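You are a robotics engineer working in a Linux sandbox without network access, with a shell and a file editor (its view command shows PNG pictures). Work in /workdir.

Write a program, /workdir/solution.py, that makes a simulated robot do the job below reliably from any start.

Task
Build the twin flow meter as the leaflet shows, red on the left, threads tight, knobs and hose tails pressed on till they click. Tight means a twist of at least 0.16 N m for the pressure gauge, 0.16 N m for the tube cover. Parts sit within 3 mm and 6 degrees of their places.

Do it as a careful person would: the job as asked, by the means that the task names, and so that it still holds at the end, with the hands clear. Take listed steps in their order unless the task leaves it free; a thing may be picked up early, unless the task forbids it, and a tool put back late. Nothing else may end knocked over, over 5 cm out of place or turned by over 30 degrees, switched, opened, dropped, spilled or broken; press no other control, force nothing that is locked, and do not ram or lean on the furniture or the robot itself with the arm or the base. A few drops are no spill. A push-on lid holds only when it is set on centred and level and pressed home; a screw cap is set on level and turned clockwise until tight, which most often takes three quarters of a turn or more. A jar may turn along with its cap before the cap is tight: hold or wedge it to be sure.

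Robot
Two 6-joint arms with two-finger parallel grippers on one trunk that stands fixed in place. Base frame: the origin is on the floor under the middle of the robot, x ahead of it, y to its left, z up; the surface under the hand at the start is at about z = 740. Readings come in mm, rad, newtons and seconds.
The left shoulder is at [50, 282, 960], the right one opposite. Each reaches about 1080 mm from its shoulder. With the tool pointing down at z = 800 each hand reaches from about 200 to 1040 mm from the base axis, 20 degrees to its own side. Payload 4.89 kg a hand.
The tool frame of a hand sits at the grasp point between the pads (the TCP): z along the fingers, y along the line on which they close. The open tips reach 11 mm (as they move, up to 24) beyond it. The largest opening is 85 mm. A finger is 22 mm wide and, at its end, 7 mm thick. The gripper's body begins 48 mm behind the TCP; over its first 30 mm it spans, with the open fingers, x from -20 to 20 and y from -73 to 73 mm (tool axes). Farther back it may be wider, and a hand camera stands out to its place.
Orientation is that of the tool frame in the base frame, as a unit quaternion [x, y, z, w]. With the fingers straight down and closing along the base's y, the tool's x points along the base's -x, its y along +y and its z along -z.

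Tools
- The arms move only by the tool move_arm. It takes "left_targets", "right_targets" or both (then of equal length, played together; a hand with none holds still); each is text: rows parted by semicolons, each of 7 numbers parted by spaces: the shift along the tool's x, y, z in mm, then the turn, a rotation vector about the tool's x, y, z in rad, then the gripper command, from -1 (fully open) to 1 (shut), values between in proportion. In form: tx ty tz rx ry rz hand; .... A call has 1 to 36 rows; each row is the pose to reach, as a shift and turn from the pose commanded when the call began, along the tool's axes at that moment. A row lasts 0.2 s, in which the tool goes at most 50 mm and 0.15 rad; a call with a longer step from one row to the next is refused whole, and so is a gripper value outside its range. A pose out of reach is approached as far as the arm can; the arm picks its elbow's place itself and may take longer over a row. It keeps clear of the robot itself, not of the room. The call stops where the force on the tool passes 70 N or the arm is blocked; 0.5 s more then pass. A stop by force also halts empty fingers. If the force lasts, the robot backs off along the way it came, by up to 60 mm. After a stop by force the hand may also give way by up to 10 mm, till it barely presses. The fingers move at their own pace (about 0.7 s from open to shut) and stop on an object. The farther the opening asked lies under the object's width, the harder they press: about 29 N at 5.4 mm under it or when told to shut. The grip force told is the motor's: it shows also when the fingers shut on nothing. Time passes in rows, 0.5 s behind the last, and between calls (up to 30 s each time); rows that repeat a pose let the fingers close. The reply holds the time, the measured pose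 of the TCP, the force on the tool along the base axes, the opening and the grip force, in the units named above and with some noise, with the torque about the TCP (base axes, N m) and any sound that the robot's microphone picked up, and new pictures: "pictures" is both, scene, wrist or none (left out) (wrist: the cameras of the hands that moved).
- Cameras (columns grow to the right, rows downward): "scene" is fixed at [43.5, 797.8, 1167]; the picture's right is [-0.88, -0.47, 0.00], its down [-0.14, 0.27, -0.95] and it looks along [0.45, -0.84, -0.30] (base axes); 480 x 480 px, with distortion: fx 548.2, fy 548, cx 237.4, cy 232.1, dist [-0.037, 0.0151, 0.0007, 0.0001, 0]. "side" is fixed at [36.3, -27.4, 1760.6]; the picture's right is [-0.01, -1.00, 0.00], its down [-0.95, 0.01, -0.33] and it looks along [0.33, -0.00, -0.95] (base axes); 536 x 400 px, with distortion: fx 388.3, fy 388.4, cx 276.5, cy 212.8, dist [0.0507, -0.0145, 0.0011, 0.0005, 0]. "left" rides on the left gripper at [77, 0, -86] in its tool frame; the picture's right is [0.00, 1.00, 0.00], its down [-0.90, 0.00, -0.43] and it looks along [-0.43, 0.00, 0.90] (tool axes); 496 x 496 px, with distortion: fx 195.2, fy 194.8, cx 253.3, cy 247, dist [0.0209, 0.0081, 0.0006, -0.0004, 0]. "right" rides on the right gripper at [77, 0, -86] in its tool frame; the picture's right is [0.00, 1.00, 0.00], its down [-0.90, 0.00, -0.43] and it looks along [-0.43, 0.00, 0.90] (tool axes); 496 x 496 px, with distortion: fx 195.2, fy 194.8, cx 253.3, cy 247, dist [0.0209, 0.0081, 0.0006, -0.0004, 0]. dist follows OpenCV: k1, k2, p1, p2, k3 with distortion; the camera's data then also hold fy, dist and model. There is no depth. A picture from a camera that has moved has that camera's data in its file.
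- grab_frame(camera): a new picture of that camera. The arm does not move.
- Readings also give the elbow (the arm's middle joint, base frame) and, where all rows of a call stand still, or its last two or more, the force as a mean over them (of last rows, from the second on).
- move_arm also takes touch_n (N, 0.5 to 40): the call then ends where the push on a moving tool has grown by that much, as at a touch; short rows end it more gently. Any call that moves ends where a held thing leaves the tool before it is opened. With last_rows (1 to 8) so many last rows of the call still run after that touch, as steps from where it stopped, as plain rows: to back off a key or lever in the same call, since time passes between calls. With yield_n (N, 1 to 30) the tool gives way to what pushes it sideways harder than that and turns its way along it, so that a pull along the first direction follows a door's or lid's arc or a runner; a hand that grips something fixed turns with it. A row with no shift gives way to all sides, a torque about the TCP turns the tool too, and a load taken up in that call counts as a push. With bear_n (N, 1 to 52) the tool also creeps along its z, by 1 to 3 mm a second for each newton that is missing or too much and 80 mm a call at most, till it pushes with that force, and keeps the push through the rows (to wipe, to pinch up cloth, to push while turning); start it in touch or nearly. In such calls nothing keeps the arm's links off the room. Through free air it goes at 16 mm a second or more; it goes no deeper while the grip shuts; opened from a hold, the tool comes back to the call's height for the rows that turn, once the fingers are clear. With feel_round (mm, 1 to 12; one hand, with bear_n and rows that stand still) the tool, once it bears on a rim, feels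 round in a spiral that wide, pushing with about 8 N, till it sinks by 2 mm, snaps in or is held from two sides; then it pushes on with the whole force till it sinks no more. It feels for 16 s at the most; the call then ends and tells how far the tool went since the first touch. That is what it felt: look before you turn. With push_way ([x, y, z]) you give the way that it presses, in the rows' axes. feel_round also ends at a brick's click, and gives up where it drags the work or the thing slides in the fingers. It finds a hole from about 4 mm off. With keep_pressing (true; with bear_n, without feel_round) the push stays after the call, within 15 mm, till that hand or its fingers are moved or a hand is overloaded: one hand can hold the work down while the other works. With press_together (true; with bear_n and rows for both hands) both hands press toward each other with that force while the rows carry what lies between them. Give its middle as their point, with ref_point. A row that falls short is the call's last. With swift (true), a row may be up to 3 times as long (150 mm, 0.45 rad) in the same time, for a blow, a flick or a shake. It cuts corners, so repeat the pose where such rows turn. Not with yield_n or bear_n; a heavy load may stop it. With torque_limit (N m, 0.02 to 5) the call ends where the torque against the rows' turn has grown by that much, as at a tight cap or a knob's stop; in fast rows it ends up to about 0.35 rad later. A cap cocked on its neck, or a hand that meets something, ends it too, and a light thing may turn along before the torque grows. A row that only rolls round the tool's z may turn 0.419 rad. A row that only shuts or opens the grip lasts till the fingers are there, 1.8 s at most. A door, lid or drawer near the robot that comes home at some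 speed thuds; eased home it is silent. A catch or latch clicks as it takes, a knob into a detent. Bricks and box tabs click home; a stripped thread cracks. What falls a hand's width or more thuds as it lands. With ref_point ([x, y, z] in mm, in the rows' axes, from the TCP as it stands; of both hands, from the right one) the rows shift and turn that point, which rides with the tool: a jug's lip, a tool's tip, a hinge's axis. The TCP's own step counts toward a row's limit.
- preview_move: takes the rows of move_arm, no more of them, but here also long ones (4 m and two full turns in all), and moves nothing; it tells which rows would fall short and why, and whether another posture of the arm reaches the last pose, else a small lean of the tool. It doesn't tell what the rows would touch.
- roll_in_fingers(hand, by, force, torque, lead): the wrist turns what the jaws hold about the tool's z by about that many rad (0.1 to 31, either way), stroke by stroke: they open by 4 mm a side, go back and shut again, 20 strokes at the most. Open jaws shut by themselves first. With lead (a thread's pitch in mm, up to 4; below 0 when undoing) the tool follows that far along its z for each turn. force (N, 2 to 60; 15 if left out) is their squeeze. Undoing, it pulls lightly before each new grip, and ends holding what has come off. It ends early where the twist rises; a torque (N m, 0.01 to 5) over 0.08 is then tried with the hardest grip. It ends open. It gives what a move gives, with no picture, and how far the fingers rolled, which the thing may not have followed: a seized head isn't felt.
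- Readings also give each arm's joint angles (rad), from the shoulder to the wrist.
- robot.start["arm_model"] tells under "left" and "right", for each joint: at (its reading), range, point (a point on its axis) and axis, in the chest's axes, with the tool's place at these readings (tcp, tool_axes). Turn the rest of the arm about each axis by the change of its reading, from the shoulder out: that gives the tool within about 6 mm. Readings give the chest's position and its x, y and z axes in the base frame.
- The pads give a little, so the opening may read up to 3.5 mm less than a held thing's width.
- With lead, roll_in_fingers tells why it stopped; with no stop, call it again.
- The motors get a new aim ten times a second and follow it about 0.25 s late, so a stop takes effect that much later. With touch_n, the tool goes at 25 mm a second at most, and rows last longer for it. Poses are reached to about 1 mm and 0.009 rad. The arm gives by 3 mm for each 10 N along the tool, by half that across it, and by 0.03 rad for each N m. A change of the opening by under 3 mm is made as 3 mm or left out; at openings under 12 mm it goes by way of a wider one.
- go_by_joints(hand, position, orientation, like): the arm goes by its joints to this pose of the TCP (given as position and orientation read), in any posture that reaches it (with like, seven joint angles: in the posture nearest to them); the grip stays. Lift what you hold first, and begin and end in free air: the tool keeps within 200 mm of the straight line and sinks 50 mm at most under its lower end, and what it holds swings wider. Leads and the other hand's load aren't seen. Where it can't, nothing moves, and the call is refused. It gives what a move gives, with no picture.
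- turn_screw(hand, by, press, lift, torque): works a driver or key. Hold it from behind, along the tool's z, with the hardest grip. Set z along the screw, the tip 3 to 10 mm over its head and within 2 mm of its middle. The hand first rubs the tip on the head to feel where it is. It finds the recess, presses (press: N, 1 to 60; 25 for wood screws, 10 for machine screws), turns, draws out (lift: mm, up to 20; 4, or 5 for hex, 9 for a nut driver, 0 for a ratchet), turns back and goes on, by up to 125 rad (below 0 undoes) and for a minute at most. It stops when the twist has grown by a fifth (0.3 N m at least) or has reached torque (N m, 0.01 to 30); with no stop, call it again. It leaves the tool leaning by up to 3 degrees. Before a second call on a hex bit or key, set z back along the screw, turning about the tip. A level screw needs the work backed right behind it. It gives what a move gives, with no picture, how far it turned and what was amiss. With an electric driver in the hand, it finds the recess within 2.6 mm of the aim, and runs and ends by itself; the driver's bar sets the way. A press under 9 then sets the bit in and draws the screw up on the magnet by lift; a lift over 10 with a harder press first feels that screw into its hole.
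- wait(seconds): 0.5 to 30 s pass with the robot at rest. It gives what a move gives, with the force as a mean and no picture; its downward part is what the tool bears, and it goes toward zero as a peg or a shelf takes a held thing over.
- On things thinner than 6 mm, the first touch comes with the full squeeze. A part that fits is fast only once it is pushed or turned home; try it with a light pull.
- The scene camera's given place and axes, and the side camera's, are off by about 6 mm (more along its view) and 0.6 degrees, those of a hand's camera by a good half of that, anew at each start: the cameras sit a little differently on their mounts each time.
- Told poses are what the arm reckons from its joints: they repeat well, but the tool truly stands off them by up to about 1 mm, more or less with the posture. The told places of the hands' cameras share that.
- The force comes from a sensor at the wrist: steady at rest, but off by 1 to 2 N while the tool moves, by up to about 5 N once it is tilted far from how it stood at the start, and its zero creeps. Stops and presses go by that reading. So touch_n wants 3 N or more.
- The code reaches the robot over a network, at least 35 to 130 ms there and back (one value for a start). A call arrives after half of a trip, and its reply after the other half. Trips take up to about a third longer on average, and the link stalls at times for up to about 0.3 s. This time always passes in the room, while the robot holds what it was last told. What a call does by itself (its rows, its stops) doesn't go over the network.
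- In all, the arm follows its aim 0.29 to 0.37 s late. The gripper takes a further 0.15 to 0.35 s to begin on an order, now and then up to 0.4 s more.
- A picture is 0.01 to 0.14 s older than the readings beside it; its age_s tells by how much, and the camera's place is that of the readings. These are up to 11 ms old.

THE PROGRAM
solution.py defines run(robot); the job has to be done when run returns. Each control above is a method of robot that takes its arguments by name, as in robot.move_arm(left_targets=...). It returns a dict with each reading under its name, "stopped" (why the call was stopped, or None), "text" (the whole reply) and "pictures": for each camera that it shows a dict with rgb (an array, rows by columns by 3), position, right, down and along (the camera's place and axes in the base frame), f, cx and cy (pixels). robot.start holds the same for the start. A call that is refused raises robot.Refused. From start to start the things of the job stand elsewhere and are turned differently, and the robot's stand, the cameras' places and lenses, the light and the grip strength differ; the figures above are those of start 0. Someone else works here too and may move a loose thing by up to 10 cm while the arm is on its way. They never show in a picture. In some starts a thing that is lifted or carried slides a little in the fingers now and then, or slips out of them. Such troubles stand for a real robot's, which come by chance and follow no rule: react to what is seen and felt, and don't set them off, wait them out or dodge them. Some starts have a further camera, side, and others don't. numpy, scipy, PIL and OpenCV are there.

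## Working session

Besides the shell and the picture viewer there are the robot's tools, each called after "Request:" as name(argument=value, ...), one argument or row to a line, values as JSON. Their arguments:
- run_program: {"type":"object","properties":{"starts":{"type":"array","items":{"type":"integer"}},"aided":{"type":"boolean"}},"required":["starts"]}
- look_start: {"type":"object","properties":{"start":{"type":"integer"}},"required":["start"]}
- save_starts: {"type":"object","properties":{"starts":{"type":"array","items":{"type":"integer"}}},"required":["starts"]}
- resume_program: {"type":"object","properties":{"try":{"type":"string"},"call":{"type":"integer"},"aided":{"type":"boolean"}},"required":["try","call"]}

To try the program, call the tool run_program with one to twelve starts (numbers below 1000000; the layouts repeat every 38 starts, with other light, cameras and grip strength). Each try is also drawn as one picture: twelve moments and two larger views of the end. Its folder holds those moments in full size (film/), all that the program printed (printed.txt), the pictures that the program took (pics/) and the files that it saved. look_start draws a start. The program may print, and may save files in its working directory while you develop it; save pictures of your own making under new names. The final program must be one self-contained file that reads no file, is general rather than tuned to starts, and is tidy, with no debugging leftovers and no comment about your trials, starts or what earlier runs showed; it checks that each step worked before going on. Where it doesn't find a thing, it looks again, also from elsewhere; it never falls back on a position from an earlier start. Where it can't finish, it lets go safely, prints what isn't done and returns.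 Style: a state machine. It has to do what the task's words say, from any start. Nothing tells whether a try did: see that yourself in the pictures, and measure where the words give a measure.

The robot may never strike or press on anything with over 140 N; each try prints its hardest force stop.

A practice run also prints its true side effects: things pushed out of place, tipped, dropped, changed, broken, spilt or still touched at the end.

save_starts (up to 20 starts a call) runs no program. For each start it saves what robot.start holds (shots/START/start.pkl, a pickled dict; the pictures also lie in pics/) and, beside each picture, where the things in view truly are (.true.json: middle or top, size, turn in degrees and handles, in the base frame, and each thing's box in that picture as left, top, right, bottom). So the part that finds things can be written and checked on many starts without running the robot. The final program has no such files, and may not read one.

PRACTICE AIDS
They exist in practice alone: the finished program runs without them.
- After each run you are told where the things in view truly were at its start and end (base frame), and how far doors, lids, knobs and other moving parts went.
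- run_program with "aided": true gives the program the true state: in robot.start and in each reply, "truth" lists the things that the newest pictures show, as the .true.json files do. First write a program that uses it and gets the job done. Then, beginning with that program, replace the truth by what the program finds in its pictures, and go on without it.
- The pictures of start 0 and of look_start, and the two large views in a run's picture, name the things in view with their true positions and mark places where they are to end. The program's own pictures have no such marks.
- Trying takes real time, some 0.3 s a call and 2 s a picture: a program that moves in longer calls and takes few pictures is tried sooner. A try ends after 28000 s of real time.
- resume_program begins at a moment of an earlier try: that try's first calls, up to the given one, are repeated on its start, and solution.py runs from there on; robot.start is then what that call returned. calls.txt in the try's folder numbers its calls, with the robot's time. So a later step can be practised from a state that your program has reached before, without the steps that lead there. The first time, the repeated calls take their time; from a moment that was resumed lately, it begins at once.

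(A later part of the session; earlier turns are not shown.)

```bash
cd /workdir && cat src/f_bench.py src/g_grasps.py
```

```text
# --------------------------------------------------------------------------
# The bench
# --------------------------------------------------------------------------

# The bench's frame has its origin in the middle of the blue mat's top, with x away from the robot.
TABLE_BOX = ((-160, -900, -60), (330, 900, -MAT_HEIGHT))
MAT_BOXES = [((-125, low, -MAT_HEIGHT), (125, high, 0)) for low, high in ((-205, 205), (230, 700), (-700, -230))]
GAP_MIDDLE = 217.5
HOLDERS = {kind: [(x, y, 16, radius) for y in ys] for kind, x, ys, radius in (
    (GAUGE, 85, [0], 9), (TAIL, 20, [143, -143], 8.5), (TUBE, 88, [110, -110], 12.5), (COVER, 80, [175, -175], 13))}
HOLDER_POSTS = sum(HOLDERS.values(), [])
LEAFLET_FOOT, LEAFLET_NORMAL = np.array([135.5, 0, -MAT_HEIGHT]), unit(np.array([-265.0, 0, 193]))
TALLEST_NEIGHBOUR = 105.0
PRINT_HEIGHT = 25.0      # up to which a small mark on a mat can seem to rise
ROBOT_PLATE = ((-300, -600, 0), (155, 600, 830))


def find_mat(views, block):
    """The bench's frame, from the blue mat as the nearest views show it."""
    grid = np.float32(block.place + lattice(np.arange(-250, 350), np.arange(-400, 400), [-BLOCK_HEIGHT])[:, :, 0])
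    blue = np.uint8(colour_shares(views, grid, ["blue mat"], 8)["blue mat"] > 0.6)
    contours, _ = cv2.findContours(cv2.morphologyEx(blue, cv2.MORPH_OPEN, np.ones((9, 9))),
                                   cv2.RETR_EXTERNAL, cv2.CHAIN_APPROX_SIMPLE)
    for (column, row), size, degrees in map(cv2.minAreaRect, contours):
        if norm(np.sort(size) - (249, 409)) < 15:
            return Pose(grid[0, 0] + (row, column, 0), turn(-UP * math.radians((degrees + 45) % 90 - 45)))
    raise Trouble("the blue mat is not to be seen")


class Bench:
    """What stands where: block, mats, holders, the neighbours' things, and the loose and the mounted parts."""

    def __init__(self, block, mat):
        self.block, self.mat = block, mat
        self.loose, self.mounted, self.last_seen, self.refuted = [], [], [], []
        self.cells = mat.to_base(lattice(np.arange(-123, 124, 3), np.arange(-468, 469, 3), [0])[:, :, 0])
        self.clutter = np.zeros(self.cells.shape[:2], np.float32)

    def parts(self):
        return self.loose + [part.carried_to(self.block) for part in self.mounted]

    def without(self, part):
        bench = copy.copy(self)
        bench.loose = [other for other in self.loose if other is not part]
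        return bench

    def refute(self, part):
        self.loose.remove(part)
        self.refuted.append(part)

    def transit_floor(self):
        """The height above which hands and loads pass over everything."""
        return 20 + max([self.mat.place[2] + TALLEST_NEIGHBOUR] + [part.extent()[1] for part in self.parts()])

    def support(self, points):
        """The height of the table, mat or block under each point."""
        heights = self.mat.place[2] - MAT_HEIGHT
        for pose, boxes in ((self.mat, MAT_BOXES), (self.block, BLOCK_BOXES[:1])):
            local = pose.to_local(points)[..., :2]
            for low, high in boxes:
                heights = np.where(np.all((local > low[:2]) & (local < high[:2]), -1), pose.place[2] + high[2], heights)
        return heights

    def floor_range(self, spot, kind):
        """The heights between which the lowest point of a part at this spot can lie."""
        offsets = np.linspace(-1, 1, 7) * (kind.length / 2 + 3)
        heights = self.support(spot + lattice(offsets, offsets, [0]))
        heights = heights[heights <= max(spot[2], heights.min())]
        return heights.min() - 1, heights.max() + 5

    def solids(self, near, reach=190):
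        """Distance functions of all that comes within reach of a point."""
        def in_frame(pose, distance, *shape):
            return lambda points: distance(pose.to_local(points), *shape)

        solids = [partial(box_distance, low=ROBOT_PLATE[0], high=ROBOT_PLATE[1])]
        solids += [in_frame(self.mat, lambda local: (local - LEAFLET_FOOT) @ LEAFLET_NORMAL)]
        for pose, boxes, posts in ((self.mat, [TABLE_BOX] + MAT_BOXES, HOLDER_POSTS), (self.block, BLOCK_BOXES, FITTINGS)):
            solids += [in_frame(pose, box_distance, *box) for box in boxes]
            solids += [in_frame(pose, cylinder_distance, np.array([x, y, 0]), UP, height, radius)
                       for x, y, height, radius in posts]
        solids += [part.distance for part in self.parts()]
        return [solid for solid in solids if solid(near) < reach]

    def prongs(self):
        """Points on parts, posts and the block's corners, any of which could poke into a flat side of a hand."""
        rims = [pose.to_base((x, y, height * share) + radius * circle(12)) for share in (0.5, 1)
                for pose, posts in ((self.mat, HOLDER_POSTS), (self.block, FITTINGS)) for x, y, height, radius in posts]
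        xs, ys, zs = zip(*BLOCK_BOXES[0])
        corners = self.block.to_base(lattice(xs, ys, np.linspace(*zs, 7)).reshape(-1, 3))
        return np.vstack([corners, *rims, *(part.points() for part in self.parts())])

    def intrusion(self, points):
        """How deep the points dip, all told, into what seems to stand on the neighbouring mats."""
        local = self.mat.to_local(points)
        heights = sample(self.clutter, ((local - self.mat.to_local(self.cells[0, 0])) / 3)[..., 1::-1])
        return np.sum(np.clip(heights - local[..., 2], 0, 15) * (heights > 0))

    def bare_pixels(self, view):
        """Where a view shows the smooth, plain colour of a neighbouring mat."""
        image = np.log(cv2.GaussianBlur(np.float32(view.image), (0, 0), 1.0) + 15)
        tint = image - image.mean(2, keepdims=True)
        cells = self.cells[::3, ::3]
        pixels = view.project(cells[view.shows(cells)])
        plain = np.zeros(image.shape[:2], bool)
        for name in MATS if len(pixels) else ():
            examples = sample(tint, pixels)[view.colour(name, pixels) > 0.3]
            if len(examples) > 10:
                plain |= norm(tint - np.median(examples, 0)) < 0.13
        smooth = norm(cv2.morphologyEx(image, cv2.MORPH_GRADIENT, np.ones((3, 3)))) < 0.14
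        return np.float32(plain & smooth & (view.image.max(2) > 45))

    def map_clutter(self, views):
        """Estimates heights on the neighbouring mats: a place is free if bare mat is seen through it."""
        beside = abs(self.mat.to_local(self.cells)[..., 1]) > 233
        levels = np.arange(2, TALLEST_NEIGHBOUR, 4)
        grid = np.float32(self.cells[beside][:, None] + np.outer(levels, UP))
        free, weight, count = np.zeros((3, *grid.shape[:2]))
        for view in views:
            eye, pixels = np.float32(view.place), view.project(grid)
            behind = self.mat.to_local(eye + (grid - eye) * (eye[2] - self.mat.place[2]) / (eye - grid)[..., 2:])
            on_mat = (abs(behind[..., 0]) < 122) & (abs(abs(behind[..., 1]) - GAP_MIDDLE) > 16)
            seen = on_mat * sample(view.unhidden, pixels, cv2.INTER_NEAREST) / norm(grid - eye) ** 2
            free += seen * sample(self.bare_pixels(view), pixels)
            weight += seen
            count += seen > 0
        gain = np.cumsum((0.45 * np.exp(-levels / 60) - free / (weight + 1e-12)) * np.minimum(count / 3, 1) - 0.03, 1)
        heights = np.zeros_like(self.clutter)
        heights[beside] = (levels[gain.argmax(1)] + 2) * (gain.max(1) > 0.3)
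        heights = np.where(heights > PRINT_HEIGHT, heights, cv2.morphologyEx(heights, cv2.MORPH_OPEN, np.ones((3, 3))))
        for part in self.loose:
            heights[np.min([part.distance(self.cells + UP * level) for level in (0, 10, 20)], 0) < 9] = 0
        heights = cv2.morphologyEx(heights, cv2.MORPH_CLOSE, np.ones((5, 5)))
        self.clutter = cv2.GaussianBlur(cv2.dilate(heights, np.ones((5, 5))), (0, 0), 1.0)

    def settled(self, part, views):
        """A part that all but stands or lies on something flat is taken to do just that, if the pictures allow."""
        kind, level = part.kind, self.support(part.at(np.linspace(0.2, 0.8, 3) * part.kind.length))
        if part.lean < 17:
            axis = UP
        elif abs(part.lean - 90) < 28 and np.ptp(level) == 0:
            axis = unit(part.axis * [1, 1, 0])
        else:
            return part
        flat = Part(kind, part.middle - axis * kind.length / 2, axis)
        floors = self.support(flat.points() * 0.7 + flat.middle * 0.3)
        drops = np.array([floors.min(), floors.max()]) + self.holder_lift(flat) - flat.extent()[0]
        flat.foot = flat.foot + UP * drops[abs(drops).argmin()]
        flat = fit_part(flat, views, (3, 3, 0.05), (0.05, 0.05 if flat.lean < 45 else 15))
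        close = norm(flat.middle - part.middle) < 4 and norm(flat.axis - part.axis) * kind.length < 8
        return flat if close or flat.quality > part.quality - 0.1 else part

    def in_holder(self, part):
        place = self.mat.to_local(part.foot)[:2]
        return part.lean < 8 and any(math.dist(place, holder[:2]) < 6 for holder in HOLDERS.get(part.kind, ()))

    def holder_lift(self, part):
        return {GAUGE: 4, TAIL: 2}.get(part.kind, 0) * self.in_holder(part)

    def taken(self, point):
        """Whether the point lies in the block, over its coloured patches, or in a part that is known."""
        return (block_distance(self.block, point) < 2 or any(part.distance(point) < 1 for part in self.parts())
                or box_distance(self.block.to_local(point), (-46, -26, 0), (-12, 26, 30)) < 0)

    def credit(self, part):
        """By how much a sighting passes.

        Parts are often in their holders or where they were last seen, and seldom far off or on the block.
        """
        x, y, _ = self.mat.to_local(part.middle)
        if not -165 < x < 126 or self.taken(part.middle):
            return -1
        on_block = part.extent()[0] > self.block.place[2] - 25
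        known, doubts = (sum(other.kind is part.kind and norm(other.middle - part.middle) < 10 for other in others)
                         for others in (self.last_seen, self.refuted))
        return (part.quality - part.kind.least_quality + 0.15 * (self.in_holder(part) or known) - 0.1 * doubts
                - 0.3 * on_block - 0.0012 * max(abs(y) - 215, 0))

    def convincing(self, sightings):
        """The sightings that pass, the best first, and none twice."""
        kept = []
        for part in sorted(sightings, key=self.credit, reverse=True):
            if self.credit(part) > 0 and all(other.distance(part.at(part.kind.marker_height)) > 1
                                             and other.distance(part.middle) > 1 for other in kept):
                kept.append(part)
        return kept

    def find_parts(self, views, wanted):
        """Looks for a part of each wanted kind, the large ones first; it looks on while one is in doubt."""
        grid = self.mat.to_base(lattice(np.arange(-168, 130, 3), np.arange(-399, 400, 3), np.arange(-7, 54, 3)))
        shares = colour_shares(views, grid, {kind.marker.colour for kind in wanted}, 4)
        rise = grid[..., 2] - self.support(grid)
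        self.last_seen, self.loose = self.loose, []
        for kind in sorted(dict.fromkeys(wanted), key=lambda kind: -kind.radius):
            likely = [self.mat.to_base((x, y, kind.marker_height + 1)) for x, y, _, _ in HOLDERS.get(kind, ())]
            likely += [part.at(kind.marker_height) for part in self.last_seen if part.kind is kind]
            spots = blobs(grid, shares[kind.marker.colour], kind.marker.radius,
                          (rise > 1) & (rise < kind.marker_height + kind.radius + 15))
            count, sightings = wanted.count(kind), []
            for index, spot in enumerate(itertools.chain(likely, itertools.islice(spots, 150))):
                if index > 14 and sum(self.credit(part) > 0.17 for part in sightings) >= count:
                    break
                near = nearest_views(views, spot, 6)
                if len(near) > 1 and not self.taken(spot):
                    part = search_pose(kind, spot, near, self.floor_range(spot, kind))
                    if part.quality > 0.8 * kind.least_quality:
                        sightings = self.convincing(sightings + [fit_part(part, near)])
            self.loose += [self.refined(part, nearest_views(views, part.middle, 6), views)
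                           for part in sightings[:count]]

    def refined(self, part, views, seen_in):
        part = right_way_up(self.settled(part, views), views)
        part.seen_in = seen_in
        return part

    def hides(self, part, view):
        """Whether the block or another part stands between a part and the camera."""
        ray = np.linspace(part.middle, view.place, 50)[3:]
        gaps = [other.distance(ray) for other in self.parts() if other is not part]
        return np.min(gaps + [block_distance(self.block, ray)]) < 4

    def look_closer(self, part, fresh):
        """Puts a better fit in place of a loose part, from fresh views of one hand and its earlier ones.

        Gives None if the fresh views do not bear the part out.
        """
        kind = part.kind
        earlier = [view for view in part.seen_in if view.hand is fresh[0].hand and not self.hides(part, view)]
        fresh = [view for view in fresh if not self.hides(part, view)] or fresh
        views = fresh + nearest_views(earlier, part.middle, 3)
        rival = search_pose(kind, part.at(kind.marker_height), views, self.floor_range(part.middle, kind))
        own, rival = (self.refined(fit_part(guess, views), views, part.seen_in) for guess in (part, rival))
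        best = rival if rival.quality > own.quality + 0.06 else own
        if min(quality_of(best, fresh) / 0.8, quality_of(best, fresh[-1:]) / 0.4) < kind.least_quality:
            return None
        self.loose[self.loose.index(part)] = best
        return best
# --------------------------------------------------------------------------
# Choosing grasps and placements
# --------------------------------------------------------------------------

MOST_TILT = 47.0
OTHER_ARM_POSTS = np.array([[60.0, 420.0], [50.0, 282.0]])


class Purpose(Enum):
    SEAT = auto()
    PASS_ON = auto()
    MOVE = auto()


class Grasp(NamedTuple):
    cost: float
    pose: Pose
    width: float         # of the part between the pads
    gap: float           # opening on the way in
    standoff: float      # length of the straight way in
    purpose: Purpose
    part: Part = None


def variants(cost, tips, axes, width, standoff, purpose):
    """One way to hold a part, with the camera to either side and with a wide or a narrow opening."""
    place = tips - axes[:, 2] * tip_length(width)
    return [Grasp(cost + extra + 5 * (purpose is Purpose.PASS_ON and side > 0), Pose(place, axes * [side, side, 1]),
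                  width, width + play, standoff, purpose)
            for side in (1, -1) for play, extra in ((10, 0), (6, 4))]


def side_depths(kind):
    """How far the tips may go past the axis of a lying part, each with its cost."""
    deepest = min(kind.radius - 2, kind.radius / 2 + 0.6)
    return [(deepest, 0), (0.65 * deepest, 6)]


def flank_grasps(kind, pitch):
    """Ways to hold a part by its flanks, in its own frame, with the tool at so many degrees to its axis."""
    z = -turn(LEFT * math.radians(pitch)) @ UP
    axes = np.column_stack([np.cross(LEFT, z), LEFT, z])
    balance = kind.marker_height if kind is TAIL else kind.length / 2
    ways = []
    if pitch <= kind.most_lean:
        middle = (kind.end_grip + kind.length) / 2
        ways += [(0.4 * pitch + 1.5 * less + abs(aside),
                  UP * middle + z * (middle - kind.end_grip - less) + axes[:, 0] * aside, Purpose.SEAT)
                 for less in (0, 1.5, 3) for aside in ((0, 4, -4) if kind.radius < 15 else (0,))]
    if pitch == 90:
        ways += [(15 + 2 * rank + extra, UP * height + z * depth, Purpose.PASS_ON)
                 for rank, height in enumerate(kind.side_grips) for depth, extra in side_depths(kind)]
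    if pitch >= 40:
        corner = PAD_HALF_WIDTH * np.sign(90 - pitch) * axes[:, 0]
        ways += [(45 + extra, UP * (balance + shift) - AHEAD * depth - corner, Purpose.MOVE)
                 for shift in np.arange(-4, 4.5) * (1 + kind.length / 20) for depth, extra in side_depths(kind)]
    heights, surface = np.arange(0.5, kind.length), Part(kind, np.zeros(3), UP).points()
    for cost, tips, purpose in ways:
        x, _, beyond = Pose(tips, axes).to_local(np.outer(heights, UP)).T
        radii = kind.radii(heights) * (abs(x) < PAD_HALF_WIDTH) * (beyond < 0)
        touched = heights[radii > max(radii.max() - 2, 0)]
        if len(touched) >= 5:
            if purpose is Purpose.MOVE:
                cost += 0.5 * abs(touched.mean() - balance) + max(10 - len(touched), 0)
            standoff = 22 + min(max((tips - surface) @ z), 2 * kind.radius)
            yield from variants(cost, tips, axes, 2 * radii.max(), standoff, purpose)


def end_grasps(kind):
    """Ways to hold a short part by its two ends, in its own frame."""
    if kind.length < 60:
        tips = UP * kind.length / 2 - AHEAD * side_depths(kind)[0][0]
        yield from variants(60, tips, frame(-AHEAD, LEFT), kind.length, 22 + 2 * kind.radius, Purpose.MOVE)


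@cache
def local_grasps(kind):
    """All ways to hold a part in its own frame, in groups of one direction of approach."""
    groups = [flank_grasps(kind, pitch) for pitch in (0, 10, 20, 30, 40, 50, 60, 75, 90, 105, 120, 135)]
    return [group for group in map(list, groups + [end_grasps(kind)]) if group]


def gap_grasps(bench, part):
    """Ways to hold a small part that lies in a gap between the mats, with both fingers in that gap."""
    x, y, z = bench.mat.to_local(part.points()).T
    if part.kind.radius < 10 and np.ptp(x) < 60 and z.mean() < 2 and abs(abs(y.mean()) - GAP_MIDDLE) < 10:
        tips = bench.mat.to_base(((x.min() + x.max()) / 2, math.copysign(GAP_MIDDLE, y.mean()), max(z.mean() - 4, -8)))
        for grasp in variants(30, tips, frame(-UP, bench.mat.axes[:, 1]), np.ptp(x), 35, Purpose.MOVE):
            yield grasp._replace(part=part)


def grasps(part):
    """All ways to hold a part with the tool not too far from upright, in the base frame."""
    senses = [part, part.flipped()] if part.kind.symmetric else [part]
    for sense, degrees in itertools.product(senses, range(0, 360, 15)):
        own = Pose(sense.foot, upright_frame(sense.axis) @ turn(UP * math.radians(degrees)))
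        for group in local_grasps(part.kind):
            tilt = degrees_between(own.axes @ group[0].pose.axes[:, 2], -UP)
            for grasp in group if tilt <= MOST_TILT else ():
                yield grasp._replace(cost=grasp.cost + 0.15 * tilt + 0.002 * tilt ** 2, part=sense,
                                     pose=Pose(own.to_base(grasp.pose.place), own.axes @ grasp.pose.axes))


def cheapest_first(costs, surcharge):
    """Yields indices and totals in the order of cost plus surcharge, working out as few surcharges as it can."""
    queue = [(cost, index, False) for index, cost in enumerate(costs) if cost < math.inf]
    heapq.heapify(queue)
    while queue:
        cost, index, final = heapq.heappop(queue)
        if final:
            yield index, cost
        elif (extra := surcharge(index)) < math.inf:
            heapq.heappush(queue, (cost + extra, index, True))


def closeness(room):
    """A cost that grows as the room shrinks, and has no bound where there is none."""
    room = np.maximum(room, 0)
    return np.where(room > 0.5, 40 * np.exp(-room / 1.2) + 6 * np.exp(-room / 6), math.inf)


def crowding(solids, points):
    """For sets of points, the cost of their closeness to the solids."""
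    return closeness([solid(points).min(-1) for solid in solids]).sum(0)


def poking(prongs, pose, *gaps):
    """The cost of the prongs' closeness to a hand at these openings."""
    return closeness(min(hand_distance(pose, gap, prongs).min() for gap in gaps))


def arm_strain(hand, pose):
    """A cost for turning to a pose and for nearing the arm's limits; without bound beyond them."""
    outliers = np.vstack([pose.to_base([(90, 0, -100), (0, 0, -100)]), hand.wrist_points(pose)])
    room = norm((outliers * -hand.mirror * [-1, 1, -1])[:, None, :2] - OTHER_ARM_POSTS).min()
    if room < 105 or not hand.reaches(pose):
        return math.inf
    roll = hand.roll(pose)
    return abs(roll - hand.roll(hand.pose)) + 8 * max(abs(roll) - 2.3, 0) + 0.3 * max(140 - room, 0)


def ranked_grasps(bench, hand, part):
    """Yields the grasps of a part that are free for a hand, the best first, with their full costs."""
    options = [*grasps(part), *gap_grasps(bench, part)]
    solids, prongs = bench.solids(part.middle), bench.without(part).prongs()
    tips = np.array([grasp.pose.to_base(tip_points(round(grasp.gap))) for grasp in options])
    at_tips = crowding(bench.solids(part.middle, 40 + part.kind.length / 2), tips)

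    def surcharge(index):
        grasp = options[index]
        strain = max(arm_strain(hand, grasp.pose.backed(distance)) for distance in (0, grasp.standoff))
        if strain == math.inf:
            return strain
        points = grasp.pose.to_base(hand_points(round(grasp.gap)))
        sweep = np.vstack([points - grasp.pose.axes[:, 2] * distance for distance in (0, 3, 15, grasp.standoff)])
        if (room := crowding(solids, sweep)) < math.inf:
            room = max(room, poking(prongs, grasp.pose, grasp.width, grasp.gap))
        return strain + max(room - at_tips[index], 0) + 5 * math.sqrt(bench.intrusion(points))

    for index, cost in cheapest_first([grasp.cost for grasp in options] + at_tips, surcharge):
        yield options[index]._replace(cost=cost)


def peering_poses(bench, hand, point):
    """Yields free poses that bring the camera close over a point, the closest first."""
    solids, prongs, poses = bench.solids(point), bench.prongs(), []
    for degrees, tilt in itertools.product(range(0, 360, 30), (0.3, 0)):
        axes = downward(degrees) @ turn(-LEFT * tilt)
        place = point - axes @ CAMERA_PLACE
        poses += [Pose(np.array([*place[:2], point[2] + height + tip_length(0)]), axes) for height in (12, 30, 50)]

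    def surcharge(index):
        lower = poses[index].shifted(-5 * UP)
        points = lower.to_base(hand_points(0))
        return (arm_strain(hand, lower) + 4 * max(crowding(solids, points), poking(prongs, lower, 0))
                + 50 * bench.intrusion(points + 5 * UP))

    heights = [pose.to_base(CAMERA_PLACE)[2] - point[2] for pose in poses]
    for index, cost in cheapest_first(heights, surcharge):
        if cost < 200:
            yield poses[index]


def placement(load, foot, axes):
    """The tool's pose that brings its load to a foot and to axes; their x is toward where the tool then points."""
    toward = UP if abs(load.axis[2]) < 0.9 else AHEAD
    tool = axes @ frame(load.axis, toward).T
    return Pose(foot - tool @ load.foot, tool)


def ranked_placements(bench, hand, targets):
    """Yields the tool's poses for targets of cost, foot and axes that are free for a hand, the best first."""
    prongs, gap = bench.prongs(), round(hand.width + 10)

    def surcharge(index):
        pose = placement(hand.load, *targets[index][1:]).shifted(3 * UP)
        strain = arm_strain(hand, pose)
        if strain == math.inf:
            return strain
        return strain + max(crowding(bench.solids(pose.place), pose.to_base(hand_points(gap))), poking(prongs, pose, gap))

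    for index, _ in cheapest_first([cost for cost, _, _ in targets], surcharge):
        yield placement(hand.load, *targets[index][1:])


def free_spots(bench, hand, origin):
    """Targets for standing or laying the load on the blue mat, or just above it if the fingers reach lower.

    Those with room around them, away from where the load came from, cost least.
    """
    kind, targets = hand.load.kind, []
    places = bench.mat.to_base(lattice(np.arange(-100, 101, 10), np.arange(-185, 186, 10), [0]).reshape(-1, 3))
    solids = [solid for solid in bench.solids(bench.mat.place, 400) if solid(places + UP * 3).max() > 25]
    for degrees, lying in itertools.product(range(0, 360, 30), (False, True)):
        axes = frame(heading(degrees), -UP) if lying else frame(UP, heading(degrees))
        foot = lying * (UP * kind.radius - axes[:, 2] * kind.length / 2)
        pose = placement(hand.load, foot, axes)
        if degrees_between(pose.axes[:, 2], -UP) < MOST_TILT + 15:
            fall = max(-pose.to_base(hand_points(round(hand.width)))[:, 2].min(), 0)
            feet = places + foot + UP * fall
            spine = feet[:, None] + np.outer(np.linspace(3, kind.length - 3, 5), axes[:, 2])
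            room = np.min([solid(spine).min(1) for solid in solids], axis=0) - kind.radius
            margin = (np.array([125, 205]) - abs(bench.mat.to_local(spine)[..., :2])).min((1, 2))
            costs = (1.5 * np.maximum(35 - room, 0) + 1.5 * np.maximum(35 - margin, 0) + 25 * lying + 10 * fall
                     + 0.2 * np.maximum(130 - norm(places - origin), 0))
            targets += [(cost, foot, axes) for cost, foot in zip(costs[room > 5], feet[room > 5])]
    return targets
```

```bash
cd /workdir && sed -n 1,330p src/h_job.py
```

```text
# --------------------------------------------------------------------------
# The job
# --------------------------------------------------------------------------

TABLE_HEIGHT = 740.0
OVERVIEWS = [(430, 0, 1050), (560, 0, 1050), (430, 150, 1000), (430, -150, 1000)]
SURVEYS = [((45, 195), (180, 60, -60, -180)), ((15, 105, 180), (130, 20, -90, -200)), ((70, 160), (220, 110, 0, -140))]
MOST_TROUBLES = 10       # for one step
EASY_GRASP = 70.0        # cost above which it may pay to clear the way first
TOUCH = 4.0
PRESSES = (26.0, 36.0)
TIGHT = 0.25             # N m
THREAD_LEAD = 0.21       # mm for each rad
LEAST_TURN = 14.0        # before which a thread cannot be home


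class State(Enum):
    FIND_BLOCK = auto()
    SURVEY = auto()
    CALIBRATE = auto()
    MAP = auto()
    CHOOSE = auto()
    INSPECT = auto()
    PICK = auto()
    HAND_OVER = auto()
    SET_DOWN = auto()
    SEAT = auto()
    PRESS = auto()
    SCREW = auto()
    RELEASE = auto()
    CHECK = auto()
    PUSH = auto()
    REGRASP = auto()
    RECOVER = auto()
    GIVE_UP = auto()
    FINISH = auto()
    DONE = auto()


AFTER_PICK = {Purpose.SEAT: State.SEAT, Purpose.PASS_ON: State.HAND_OVER, Purpose.MOVE: State.SET_DOWN}
AFTER_SEAT = {Fastening.PRESS: State.PRESS, Fastening.SCREW: State.SCREW,
              Fastening.STAND: State.RELEASE, Fastening.DROP: State.RELEASE}


class Offer(NamedTuple):
    cost: float
    part: Part
    hand: Hand


@dataclass
class Progress:
    """How the present step stands."""
    troubles: int = 0
    cleared: int = 0         # parts that were taken out of the way
    misses: int = 0          # of the seat, with the present grasp
    shunned: tuple = ()      # hands and orientations that failed
    entered: bool = False
    fastened: bool = False
    clicks: int = 0
    turned: float = 0


class Job:
    """The state machine. Each state is the method of its name, which gives the next state or raises Trouble."""

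    def __init__(self, robot):
        self.arms = Arms(robot)
        self.steps = list(STEPS)
        self.progress = Progress()
        self.bench = self.middle = self.hand = self.part = self.grasp = None
        self.views, self.surveys, self.lost = [], 0, True

    @property
    def step(self):
        return self.steps[0]

    def run(self):
        state = State.FIND_BLOCK
        while state is not State.DONE:
            try:
                state = getattr(self, state.name.lower())()
            except Trouble as trouble:
                print(f"{state.name.lower()}: {trouble}")
                self.progress.troubles += 1
                self.lost |= isinstance(trouble, Lost)
                if state in (State.INSPECT, State.PICK) and self.grasp:
                    self.shun(self.hand, self.grasp)
                if state in (State.GIVE_UP, State.FINISH):
                    state = State.FINISH if state is State.GIVE_UP else State.DONE
                else:
                    state = State.RECOVER if self.progress.troubles <= MOST_TROUBLES else State.GIVE_UP
        print("Not done: " + ", ".join(map(str, self.steps)) if self.steps else "The flow meter is built.")

    # ---- getting about

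    def floor(self):
        return self.bench.transit_floor() if self.bench else TABLE_HEIGHT + MAT_HEIGHT + TALLEST_NEIGHBOUR + 20

    def send(self, goals, gap=None):
        self.arms.travel({hand: self.arms.route(hand, goal, self.floor(), gap) for hand, goal in goals.items()})

    def look_with_both(self, place):
        hands = sorted(self.arms.hands, key=lambda hand: hand.pose.place[1] * hand.side)
        self.send({hand: Pose(place + 150 * hand.side * LEFT, downward()) for hand in hands},
                  None if self.carrier() else FULLY_OPEN)
        return [self.arms.look(hand) for hand in hands]

    def carrier(self):
        return next((hand for hand in self.arms.hands if hand.load), None)

    def parks(self, idle, place):
        """Where an idle hand may wait while the other one works at a place: out to the side, or far ahead."""
        aside = np.array([self.middle[0] + 130, 600 * idle.side, 1000])
        ahead = np.array([min(self.middle[0] + 290, 620), 246 * idle.side, 1074])
        near_base = norm((place * idle.mirror - ARM_BASE)[:2]) < 340
        return [aside] * (not near_base) + [ahead] * bool(near_base or norm((place - ahead)[:2]) > 280)

    def make_way(self, hand, place):
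        idle = self.arms.other(hand)
        parks = self.parks(idle, place)
        if all(norm(park - idle.pose.place) > 20 for park in parks):
            if all(norm(park - parks[0]) > 0 for park in self.parks(idle, hand.pose.place)):
                between = np.array([self.middle[0], 60 * hand.side, max(hand.pose.place[2], self.floor() + 40)])
                self.send({hand: hand.rolled(between, hand.pose.axes[:, 2], hand.roll(hand.pose))})
            self.send({idle: Pose(parks[0], downward())})

    def bring(self, goal, gap=None):
        """Brings the working hand to a pose: straight if that is close by, else over the top of everything."""
        hand = self.hand
        if norm(goal.place - hand.pose.place) < 15 and angle_between(goal.axes, hand.pose.axes) < 0.3:
            self.arms.glide(hand, goal, gap)
        else:
            self.make_way(hand, goal.place)
            self.send({hand: goal}, gap)

    def reachable(self, hand, *poses):
        """Whether the robot says that the hand can get to the first pose and on to the others."""
        path = self.arms.route(hand, poses[0], self.floor()) + [(pose, hand.gap) for pose in poses[1:]]
        return not self.arms.falls_short(hand, path)

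    def rise(self, hand, distance=25):
        self.arms.glide(hand, hand.pose.shifted(UP * distance), step=12)

    def withdraw(self, hand):
        """Takes a hand slowly out from between things: an empty one backward first, and then straight up."""
        backed = hand.pose.backed(40)
        if not hand.load and hand.reaches(backed.shifted(UP * 60)) and backed.place[2] < self.floor() + 200:
            self.arms.glide(hand, backed, step=12)
        if (lift := self.floor() + hand.hang(hand.pose.axes) - hand.pose.place[2]) > 0:
            self.rise(hand, lift)

    # ---- getting to know the bench

    def find_block(self):
        height = self.bench.block.place[2] if self.bench else TABLE_HEIGHT + MAT_HEIGHT + BLOCK_HEIGHT
        for place in OVERVIEWS:
            self.views = self.look_with_both(np.array(place, float))
            fit = max((search_block(view, height) for view in self.views), key=lambda fit: fit.quality)
            if fit.quality > 0.55:
                if self.bench:
                    self.bench.block = block_pose(np.array([*fit.state[:2], height, fit.state[3]]))
                else:
                    self.middle = np.array([*fit.state[:2], height])
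                return self.carry_on() if self.carrier() or self.progress.entered else State.SURVEY
        raise Trouble("the block is not to be seen")

    def survey(self):
        xs, ys = SURVEYS[self.surveys % len(SURVEYS)]
        self.surveys += 1
        for row, x in enumerate(xs):
            for y in ys[::(-1) ** row]:
                place = self.middle + (x, y, 160)
                if all(hand.reaches(Pose(place + 150 * hand.side * LEFT, downward())) for hand in self.arms.hands):
                    self.views += self.look_with_both(place)
        return State.MAP if self.bench else State.CALIBRATE

    def calibrate(self):
        """Each hand looks at the block from two sides and touches its top, which fixes its camera's place."""
        states = []
        for hand in self.arms.hands:
            self.hand, pair = hand, []
            for degrees in (180 - 150 * hand.side, 180):
                self.bring(Pose(self.middle + (-10, 0, 105), downward(degrees)))
                pair.append(self.arms.look(hand))
            self.views += pair
            views = [view for view in self.views if view.hand is hand]
            fit = calibrate(hand, views, guess_mount(hand, pair, self.middle[2]), 10)
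            if fit.quality < 0.7:
                raise Trouble("the views of the block disagree")
            above = Pose(block_pose(fit.state).to_base((*FLAT_SPOT, tip_length(0) + 18)), downward())
            self.arms.glide(hand, above, gap=0, step=20)
            if not self.arms.glide(hand, above.shifted(-UP * 34), step=4, touch_n=TOUCH):
                raise Trouble("the block's top was not felt")
            fit.state[2] = hand.pose.place[2] - tip_length(0)
            self.rise(hand)
            states.append(calibrate(hand, views, fit.state, 0.01).state)
        if norm(states[0] - states[1]) > 4.5:
            raise Trouble("the hands disagree on the block's place")
        block = block_pose(np.mean(states, axis=0))
        self.bench = Bench(block, find_mat(self.views, block))
        self.middle = self.bench.mat.to_base((-40, 0, BLOCK_HEIGHT))
        return State.MAP

    def map(self):
        self.bench.find_parts(self.views, [step.kind for step in self.steps])
        self.bench.map_clutter(self.views)
        self.lost = False
        return State.CHOOSE

    def locate_block(self, view):
        """Brings the block's pose up to date from a close view."""
        start, height = block_state(self.bench.block), self.bench.block.place[2]
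        fit = fit_edges([view], block_outline, start, (3, 3, 0.01, 2), (5, 3, 2, 1.5))
        if fit.quality < 0.7:
            starts = start + lattice((-8, 0, 8), (-8, 0, 8), [0]).reshape(-1, 3) @ np.eye(3, 4)
            starts = [*starts, [*search_block(view, height).state[:2], height, start[3]]]
            wide = max((fit_edges([view], block_outline, start, (8, 8, 0.01, 8), (10, 7, 5, 3, 2, 1.5)) for start in starts),
                       key=lambda fit: fit.quality)
            fit = wide if wide.quality > max(fit.quality + 0.1, 0.65) else fit
        if fit.quality < 0.5:
            raise Lost("the block is not where it was")
        self.bench.block = block_pose(fit.state)

    # ---- fetching a part

    def free_grasps(self, bench, hand, part):
        for grasp in itertools.islice(ranked_grasps(bench, hand, part), 400):
            if not any(hand is other and angle_between(grasp.pose.axes, axes) < 0.2
                       for other, axes in self.progress.shunned):
                yield grasp

    def shun(self, hand, grasp):
        self.progress.shunned += ((hand, grasp.pose.axes),)

    def plan(self, hand, part):
        """The best grasp that the arm can get to, if there is one."""
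        for grasp in itertools.islice(self.free_grasps(self.bench, hand, part), 15):
            self.make_way(hand, grasp.pose.place)
            if self.reachable(hand, grasp.pose.backed(grasp.standoff), grasp.pose):
                return grasp
            self.shun(hand, grasp)
        return None

    def offers(self, bench, parts):
        """What it costs each hand to take each of these parts, the cheapest first."""
        offers = []
        for part, hand in itertools.product(parts, self.arms.hands):
            if grasp := next(self.free_grasps(bench, hand, part), None):
                across = max(-part.middle[1] * hand.side, 0)
                offers.append(Offer(grasp.cost + 0.03 * across + 2 * (hand is not self.hand), part, hand))
        return sorted(offers, key=lambda offer: offer.cost)

    def obstacles(self, parts, cost):
        """Offers for the loose part whose removal would ease the taking of these parts most, if that pays."""
        best, least = [], cost - 15
        for other in self.bench.loose:
            if near := [part for part in parts if other not in parts and other.distance(part.middle) < 100]:
                eased, offers = self.offers(self.bench.without(other), near), self.offers(self.bench, [other])
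                if eased and offers and (total := eased[0].cost + 0.3 * offers[0].cost) < least:
                    best, least = offers, total
        return best

    def choose(self):
        """Settles on the part, the hand and the grasp for the next step, or on a part to be cleared away first."""
        if not self.steps:
            return State.FINISH
        if self.lost:
            return State.FIND_BLOCK
        parts = [part for part in self.bench.loose if part.kind is self.step.kind]
        offers = self.offers(self.bench, parts)
        cost = offers[0].cost if offers else math.inf
        if cost > EASY_GRASP and self.progress.cleared < 3:
            offers = self.obstacles(parts, cost) + offers
        for _, part, hand in offers:
            if grasp := self.plan(hand, part):
                self.part, self.hand, self.grasp = part, hand, grasp
                return State.INSPECT
        self.progress.shunned = ()
        raise Lost(f"found no {self.step.kind.name} that can be taken")

    def inspect(self):
        """Looks at the part from both sides and from just above the grasp."""
        hand, grasp, fresh = self.hand, self.grasp, []
        axes = frame(-UP, grasp.pose.axes[:, 0])
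        above = np.array([*self.part.middle[:2], self.floor() + 25])
        solids = self.bench.solids(above)
        lookouts = [Pose(above + axes @ offset, axes) for offset in
                    ((-25, 70, 0), (-25, -70, 0), (-80, 0, 0), (30, 40, 0), (30, -40, 0), (-30, 0, 0))]
        for pose in lookouts:
            if (len(fresh) < 2 and arm_strain(hand, pose) < math.inf
                    and crowding(solids, pose.to_base(hand_points(round(grasp.gap)))) < 3 and self.reachable(hand, pose)):
                self.send({hand: pose}, grasp.gap)
                fresh.append(self.arms.look(hand))
        part = self.part
        if not fresh or quality_of(fit_part(part, fresh), fresh) > 0.7 * part.kind.least_quality:
            self.send({hand: grasp.pose.backed(grasp.standoff)}, grasp.gap)
            self.part = self.bench.look_closer(part, fresh + [self.arms.look(hand)])
        if self.part in (part, None):
            self.bench.refute(part)
            raise Lost(f"the {part.kind.name} is not where it was")
        self.grasp = self.plan(hand, self.part)
        if self.grasp and self.grasp.purpose is Purpose.PASS_ON and self.part.kind is FILTER:
            self.peer()
            self.grasp = self.plan(hand, self.part)
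        return State.PICK if self.grasp else State.CHOOSE

    def peer(self):
        """Takes very close looks at a lying filter, whose foot is told from its top only by a chamfer."""
        evidence = 0
        for pose in itertools.islice(peering_poses(self.bench, self.hand, self.part.middle), 6):
            if abs(evidence) < 0.06 and self.reachable(self.hand, pose):
                self.bring(pose, 0)
                view = self.arms.look(self.hand)
                seen = fit_part(self.part, [view], (3, 3, 1), (1, 10))
                evidence += sharpness(seen, view) - sharpness(seen.flipped(), view)
        if evidence < 0:
            self.part.turn_round()

    def close_on(self, part, width):
        """Shuts the fingers, and makes sure that they hold something of that width."""
        hand = self.hand
        self.arms.grip(hand, 0)
        if not -4 < hand.width - width < 3:
            self.arms.grip(hand, width + 10)
            raise Lost(f"the fingers did not shut on the {part.kind.name}")
        load = part.held_in(hand.pose)
        if abs(load.axis[1]) < 0.7:
            axis = unit(load.axis * [1, 0, 1])
            load = Part(part.kind, load.middle * [1, 0, 1] - axis * part.kind.length / 2, axis)
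```

```bash
cd /workdir && sed -n 331,620p src/h_job.py
```

```text
        hand.load = load
        self.progress.misses = 0

    def holds(self, hand):
        return hand.load is not None and hand.width > 3

    def pick(self):
        hand, grasp = self.hand, self.grasp
        self.bring(grasp.pose.backed(grasp.standoff), grasp.gap)
        self.arms.glide(hand, grasp.pose, step=5, touch_n=TOUCH)
        if norm(hand.pose.place - grasp.pose.place) > 2.5:
            raise Trouble("the fingers met something on the way in")
        self.close_on(grasp.part, grasp.width)
        self.bench.loose.remove(self.part)
        self.rise(hand, 30)
        if not self.holds(hand):
            raise Lost(f"the {self.part.kind.name} slipped away")
        self.progress.shunned = ()
        if self.part.kind is not self.step.kind:
            self.progress.cleared += 1
            return State.SET_DOWN
        return AFTER_PICK[grasp.purpose]

    def hand_over(self):
        """Holds the part out with its top toward the other hand, which takes it from that end."""
        giver, taker = self.hand, self.arms.other(self.hand)
        down, toward = unit(-giver.side * LEFT - UP), unit(-giver.side * LEFT + UP)
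        meeting = np.array([np.clip(self.middle[0] + 60, 420, 500), 0, self.floor() + 60])
        self.send({giver: Pose(meeting, frame(toward, down) @ frame(giver.load.axis, UP).T)})
        if not self.holds(giver):
            raise Lost(f"the {giver.load.kind.name} slipped away")
        part, kind = giver.load.carried_to(giver.pose), giver.load.kind
        for tips in np.arange(kind.end_grip, kind.length - 5, 0.5):
            width = 2 * kind.radii(np.arange(tips, kind.length)).max()
            pose = Pose(part.at(tips + tip_length(width)), frame(-part.axis, -AHEAD))
            points = np.vstack([pose.to_base(hand_points(round(gap))) for gap in (width, width + 14)])
            if hand_distance(giver.pose, giver.width, points).min() > 2:
                break
        else:
            return State.SET_DOWN
        self.hand = taker
        self.send({taker: pose.backed(90)}, width + 14)
        self.arms.glide(taker, pose.backed(kind.length - tips + 6), step=25)
        if self.arms.glide(taker, pose, step=4, touch_n=TOUCH):
            if norm(taker.pose.place - pose.place) > 3.5:
                raise Trouble("the hands met on the way in")
            self.arms.glide(taker, taker.pose.backed(1))
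        self.close_on(part, width)
        self.arms.grip(giver, giver.width + 12)
        giver.load = None
        self.arms.glide(giver, giver.pose.backed(70), step=20)
        return State.SEAT

    def hover(self, targets, clearance):
        """Brings the load to some way above the best target that the arm can get to."""
        hand = self.hand
        for pose in itertools.islice(ranked_placements(self.bench, hand, targets), 15):
            self.make_way(hand, pose.place)
            if self.reachable(hand, pose.shifted(UP * clearance), pose):
                self.bring(pose.shifted(UP * clearance))
                if not self.holds(hand):
                    raise Lost(f"the {hand.load.kind.name} slipped away")
                return pose
        raise Trouble(f"found no way to put the {hand.load.kind.name} down")

    def set_down(self):
        """Puts the load on a free spot of the mat, from where it can be taken in a better way."""
        hand = self.hand
        pose = self.hover(free_spots(self.bench, hand, self.part.middle), 15)
        self.arms.glide(hand, pose.shifted(-UP * 5), step=3, touch_n=TOUCH)
        self.bench.loose.append(hand.load.carried_to(pose))
        self.let_go(hand)
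        return State.CHOOSE

    def let_go(self, hand):
        self.arms.grip(hand, hand.width + 12)
        hand.load = None
        self.rise(hand, 35)

    # ---- mounting a part

    def hover_over(self, x, y, lowest, height):
        foot = self.bench.block.to_base((x, y, lowest))
        self.hover([(0, foot, frame(UP, heading(degrees))) for degrees in range(0, 360, 15)], height - lowest)

    def foot_height(self):
        return self.bench.block.to_local(self.hand.pose.to_base(self.hand.load.foot))[2]

    def move_foot(self, point, **options):
        """Stands the load upright with its foot at a point of the block's frame."""
        hand = self.hand
        axes = turn(np.cross(hand.pose.axes @ hand.load.axis, UP)) @ hand.pose.axes
        return self.arms.glide(hand, Pose(self.bench.block.to_base(point) - axes @ hand.load.foot, axes), **options)

    def sound(self):
        """Stands the load on the block's top for a moment, which tells how far it sticks out."""
        hand = self.hand
        self.hover_over(*FLAT_SPOT, 0, 15)
        if not self.move_foot((*FLAT_SPOT, -12), step=3, touch_n=TOUCH):
            raise Trouble("the block's top was not felt")
        hand.load.foot = hand.load.foot - self.foot_height() * hand.pose.axes[2]

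    def seat(self):
        """Lowers the load into its seat, feeling round for the way in if it lands on the rim."""
        hand, step, progress = self.hand, self.step, self.progress
        if progress.misses or (step.kind is COVER and self.grasp.purpose is Purpose.PASS_ON):
            self.sound()
        self.hover_over(step.x, step.y, step.entered, step.approach)
        progress.misses += 1
        self.locate_block(self.arms.look(hand))
        progress.clicks = self.arms.clicks
        if step.approach > step.rim + 20:
            self.move_foot((step.x, step.y, step.approach - 5))
            self.move_foot((step.x, step.y, step.rim + 10), step=5, touch_n=TOUCH)
            self.locate_block(self.arms.look(hand))
        aim = np.array([step.x, step.y, 0]) + 1.3 * (progress.misses > 2) * heading(140 * progress.misses)
        self.move_foot(aim + UP * (step.rim + 5))
        depth, halfway = step.entered - 3 * (step.fastening is not Fastening.DROP), (step.rim + step.entered) / 2
        self.move_foot(aim + UP * depth, step=2.5, touch_n=TOUCH)
        if halfway < self.foot_height() < step.rim + 4 and step.rim < 50:
            self.move_foot(aim + UP * depth, step=2, touch_n=2 * TOUCH)
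            if self.foot_height() > halfway:
                self.arms.play({hand: [(hand.pose, 0)] * 2}, bear_n=8, feel_round=4, push_way=list(-hand.pose.axes[2]))
        if not self.holds(hand):
            raise Lost(f"the {step} slipped away")
        if self.foot_height() > halfway:
            raise Trouble(f"the {step} did not go in")
        progress.entered, progress.turned = True, 0
        self.bench.mounted.append(step.part(step.home))
        astray = norm(self.bench.block.to_local(hand.pose.to_base(hand.load.foot))[:2] - (step.x, step.y)) > 2
        if step.fastening is Fastening.SCREW and (astray or degrees_between(hand.pose.axes[:, 2], -UP) > 3):
            return State.RELEASE
        progress.fastened = step.fastening in (Fastening.STAND, Fastening.DROP)
        return AFTER_SEAT[step.fastening]

    def press(self):
        for force in PRESSES:
            if self.arms.clicks == self.progress.clicks:
                self.arms.glide(self.hand, self.hand.pose.shifted(-UP * 28), step=2, touch_n=force)
        self.progress.fastened = self.arms.clicks > self.progress.clicks
        return State.RELEASE

    def push(self):
        """Feels with shut fingers whether a part that gave no click is home, and pushes on its top if not."""
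        hand, step, clicks = self.hand, self.step, self.arms.clicks
        home = hand.rolled(self.bench.block.to_base((step.x, step.y, step.home + step.kind.length + tip_length(0))), -UP, 0)
        self.bring(home.backed(25), 0)
        if self.arms.glide(hand, home.shifted(-UP * 4), step=3, touch_n=TOUCH):
            if hand.pose.place[2] > home.place[2] + 2:
                self.arms.glide(hand, hand.pose.shifted(-UP * 28), step=2, touch_n=PRESSES[-1])
                self.progress.fastened = self.arms.clicks > clicks
            else:
                self.progress.fastened = True
        self.rise(hand)
        return State.CHECK

    def over_thread(self):
        """The step's part where its thread has it, the pose that holds it with the wrist wound back, and its width."""
        step, kind = self.step, self.step.kind
        part = step.part(max(step.entered - THREAD_LEAD * self.progress.turned, step.home)).carried_to(self.bench.block)
        width = 2 * kind.radii(np.arange(kind.end_grip, kind.length)).max()
        place = part.at(kind.end_grip + tip_length(width))
        return part, self.hand.rolled(place, -UP, (ROLL_LIMIT - 0.05) * self.hand.side), width

    def regrasp(self):
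        """Brings the open fingers down round a part that stands in its thread."""
        _, pose, width = self.over_thread()
        self.bring(pose.backed(self.step.kind.length - self.step.kind.end_grip + 12), width + 12)
        if self.arms.glide(self.hand, pose, step=5, touch_n=TOUCH):
            raise Trouble("the fingers met something on the way in")
        return State.SCREW

    def screw(self):
        """One stroke of the wrist; where the twist rises, it goes on in small steps till the part is tight."""
        hand, progress = self.hand, self.progress
        if progress.turned > 3 * LEAST_TURN:
            progress.turned = LEAST_TURN
            raise Trouble(f"the {self.step} does not get tight")
        part, pose, width = self.over_thread()
        if hand.gap == 0:
            self.arms.grip(hand, hand.width + 10)
        self.arms.swing(hand, pose, hand.gap)
        rest_force, rest_twist = hand.force, hand.torque[2]
        self.close_on(part, width)
        progress.turned += hand.turn_in_store()
        resisted = self.arms.twist(hand, hand.turn_in_store(), THREAD_LEAD, torque_limit=0.1)
        while resisted and not (strained := norm((hand.force - rest_force)[:2]) > 9) and hand.turn_in_store() > 0.1:
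            if (twist := hand.torque[2] - rest_twist) >= TIGHT:
                progress.turned -= hand.turn_in_store()
                if progress.turned < LEAST_TURN:
                    self.arms.twist(hand, -min(1.5, 2 * ROLL_LIMIT - hand.turn_in_store()))
                    raise Trouble(f"the {self.step} jams in its thread")
                progress.fastened = True
                return State.RELEASE
            self.arms.twist(hand, 0.05 if twist > 0.15 else 0.1)
        progress.turned -= hand.turn_in_store()
        return State.RELEASE if resisted and strained else State.SCREW

    def release(self):
        self.let_go(self.hand)
        return State.CHECK

    def look_at_seat(self, roll):
        """A view from aslant, or from straight above if the part is dropped into a bore."""
        hand, step = self.hand, self.step
        seat = self.bench.block.to_base((step.x, step.y, max(step.entered + step.kind.length, 62) + 40))
        pose = hand.rolled(seat, -UP, roll)
        if step.fastening is Fastening.DROP:
            pose = pose.shifted(-CAMERA_PLACE[0] * pose.axes[:, 0])
        if norm((hand.pose.place - seat)[:2]) > 100:
            self.bring(pose, FULLY_OPEN)
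        else:
            self.arms.swing(hand, pose, FULLY_OPEN)
        view = self.arms.look(hand)
        self.locate_block(view)
        return view

    def check(self):
        """Looks whether the part is in its seat, from a second side if need be, and whether it is home."""
        step, progress = self.step, self.progress
        first = np.clip(self.hand.roll(self.hand.pose), -2, 2)
        for roll in (first, first - math.copysign(1.8, first)):
            view = self.look_at_seat(roll)
            if is_seated(step, self.bench.block, view):
                break
        else:
            progress.entered = progress.fastened = False
            self.bench.mounted.pop()
            raise Lost(f"the {step} is not in its seat")
        if not progress.fastened:
            progress.troubles += 1
            if progress.troubles > MOST_TROUBLES:
                return State.GIVE_UP
            return State.PUSH if step.fastening is Fastening.PRESS else State.REGRASP
        self.steps.pop(0)
        self.progress = Progress()
        return State.CHOOSE

    # ---- trouble, and the end

    def carry_on(self):
        """The state that follows from where the step's part is: in its seat, in a hand or on the bench."""
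        if self.progress.entered:
            return State.CHECK
        if not self.carrier():
            return State.CHOOSE
        self.hand = self.carrier()
        load = self.hand.load
        fits = load.kind is self.step.kind and degrees_between(load.axis, -UP) < load.kind.most_lean + 1
        return State.SEAT if fits and self.progress.misses < 5 else State.SET_DOWN

    def recover(self):
        """Opens fingers that hold nothing or a seated part, gets the working hand clear, and goes on."""
        for hand in self.arms.hands:
            if self.progress.entered or not self.holds(hand):
                hand.load = None
                if hand.gap == 0:
                    self.arms.grip(hand, hand.width + 12)
        if self.hand:
            self.withdraw(self.hand)
        return State.FIND_BLOCK if self.lost else self.carry_on()

    def give_up(self):
        for hand in self.arms.hands:
            if self.holds(hand):
                self.hand = hand
                if self.progress.entered:
                    self.let_go(hand)
                else:
                    self.set_down()
        return State.FINISH

    def finish(self):
        """Takes both hands away."""
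        for hand in self.arms.hands if self.middle is not None else ():
            self.send({hand: Pose(np.array([self.middle[0] + 130, 450 * hand.side, 1020]), downward())})
        return State.DONE


def run(robot):
    Job(robot).run()
```

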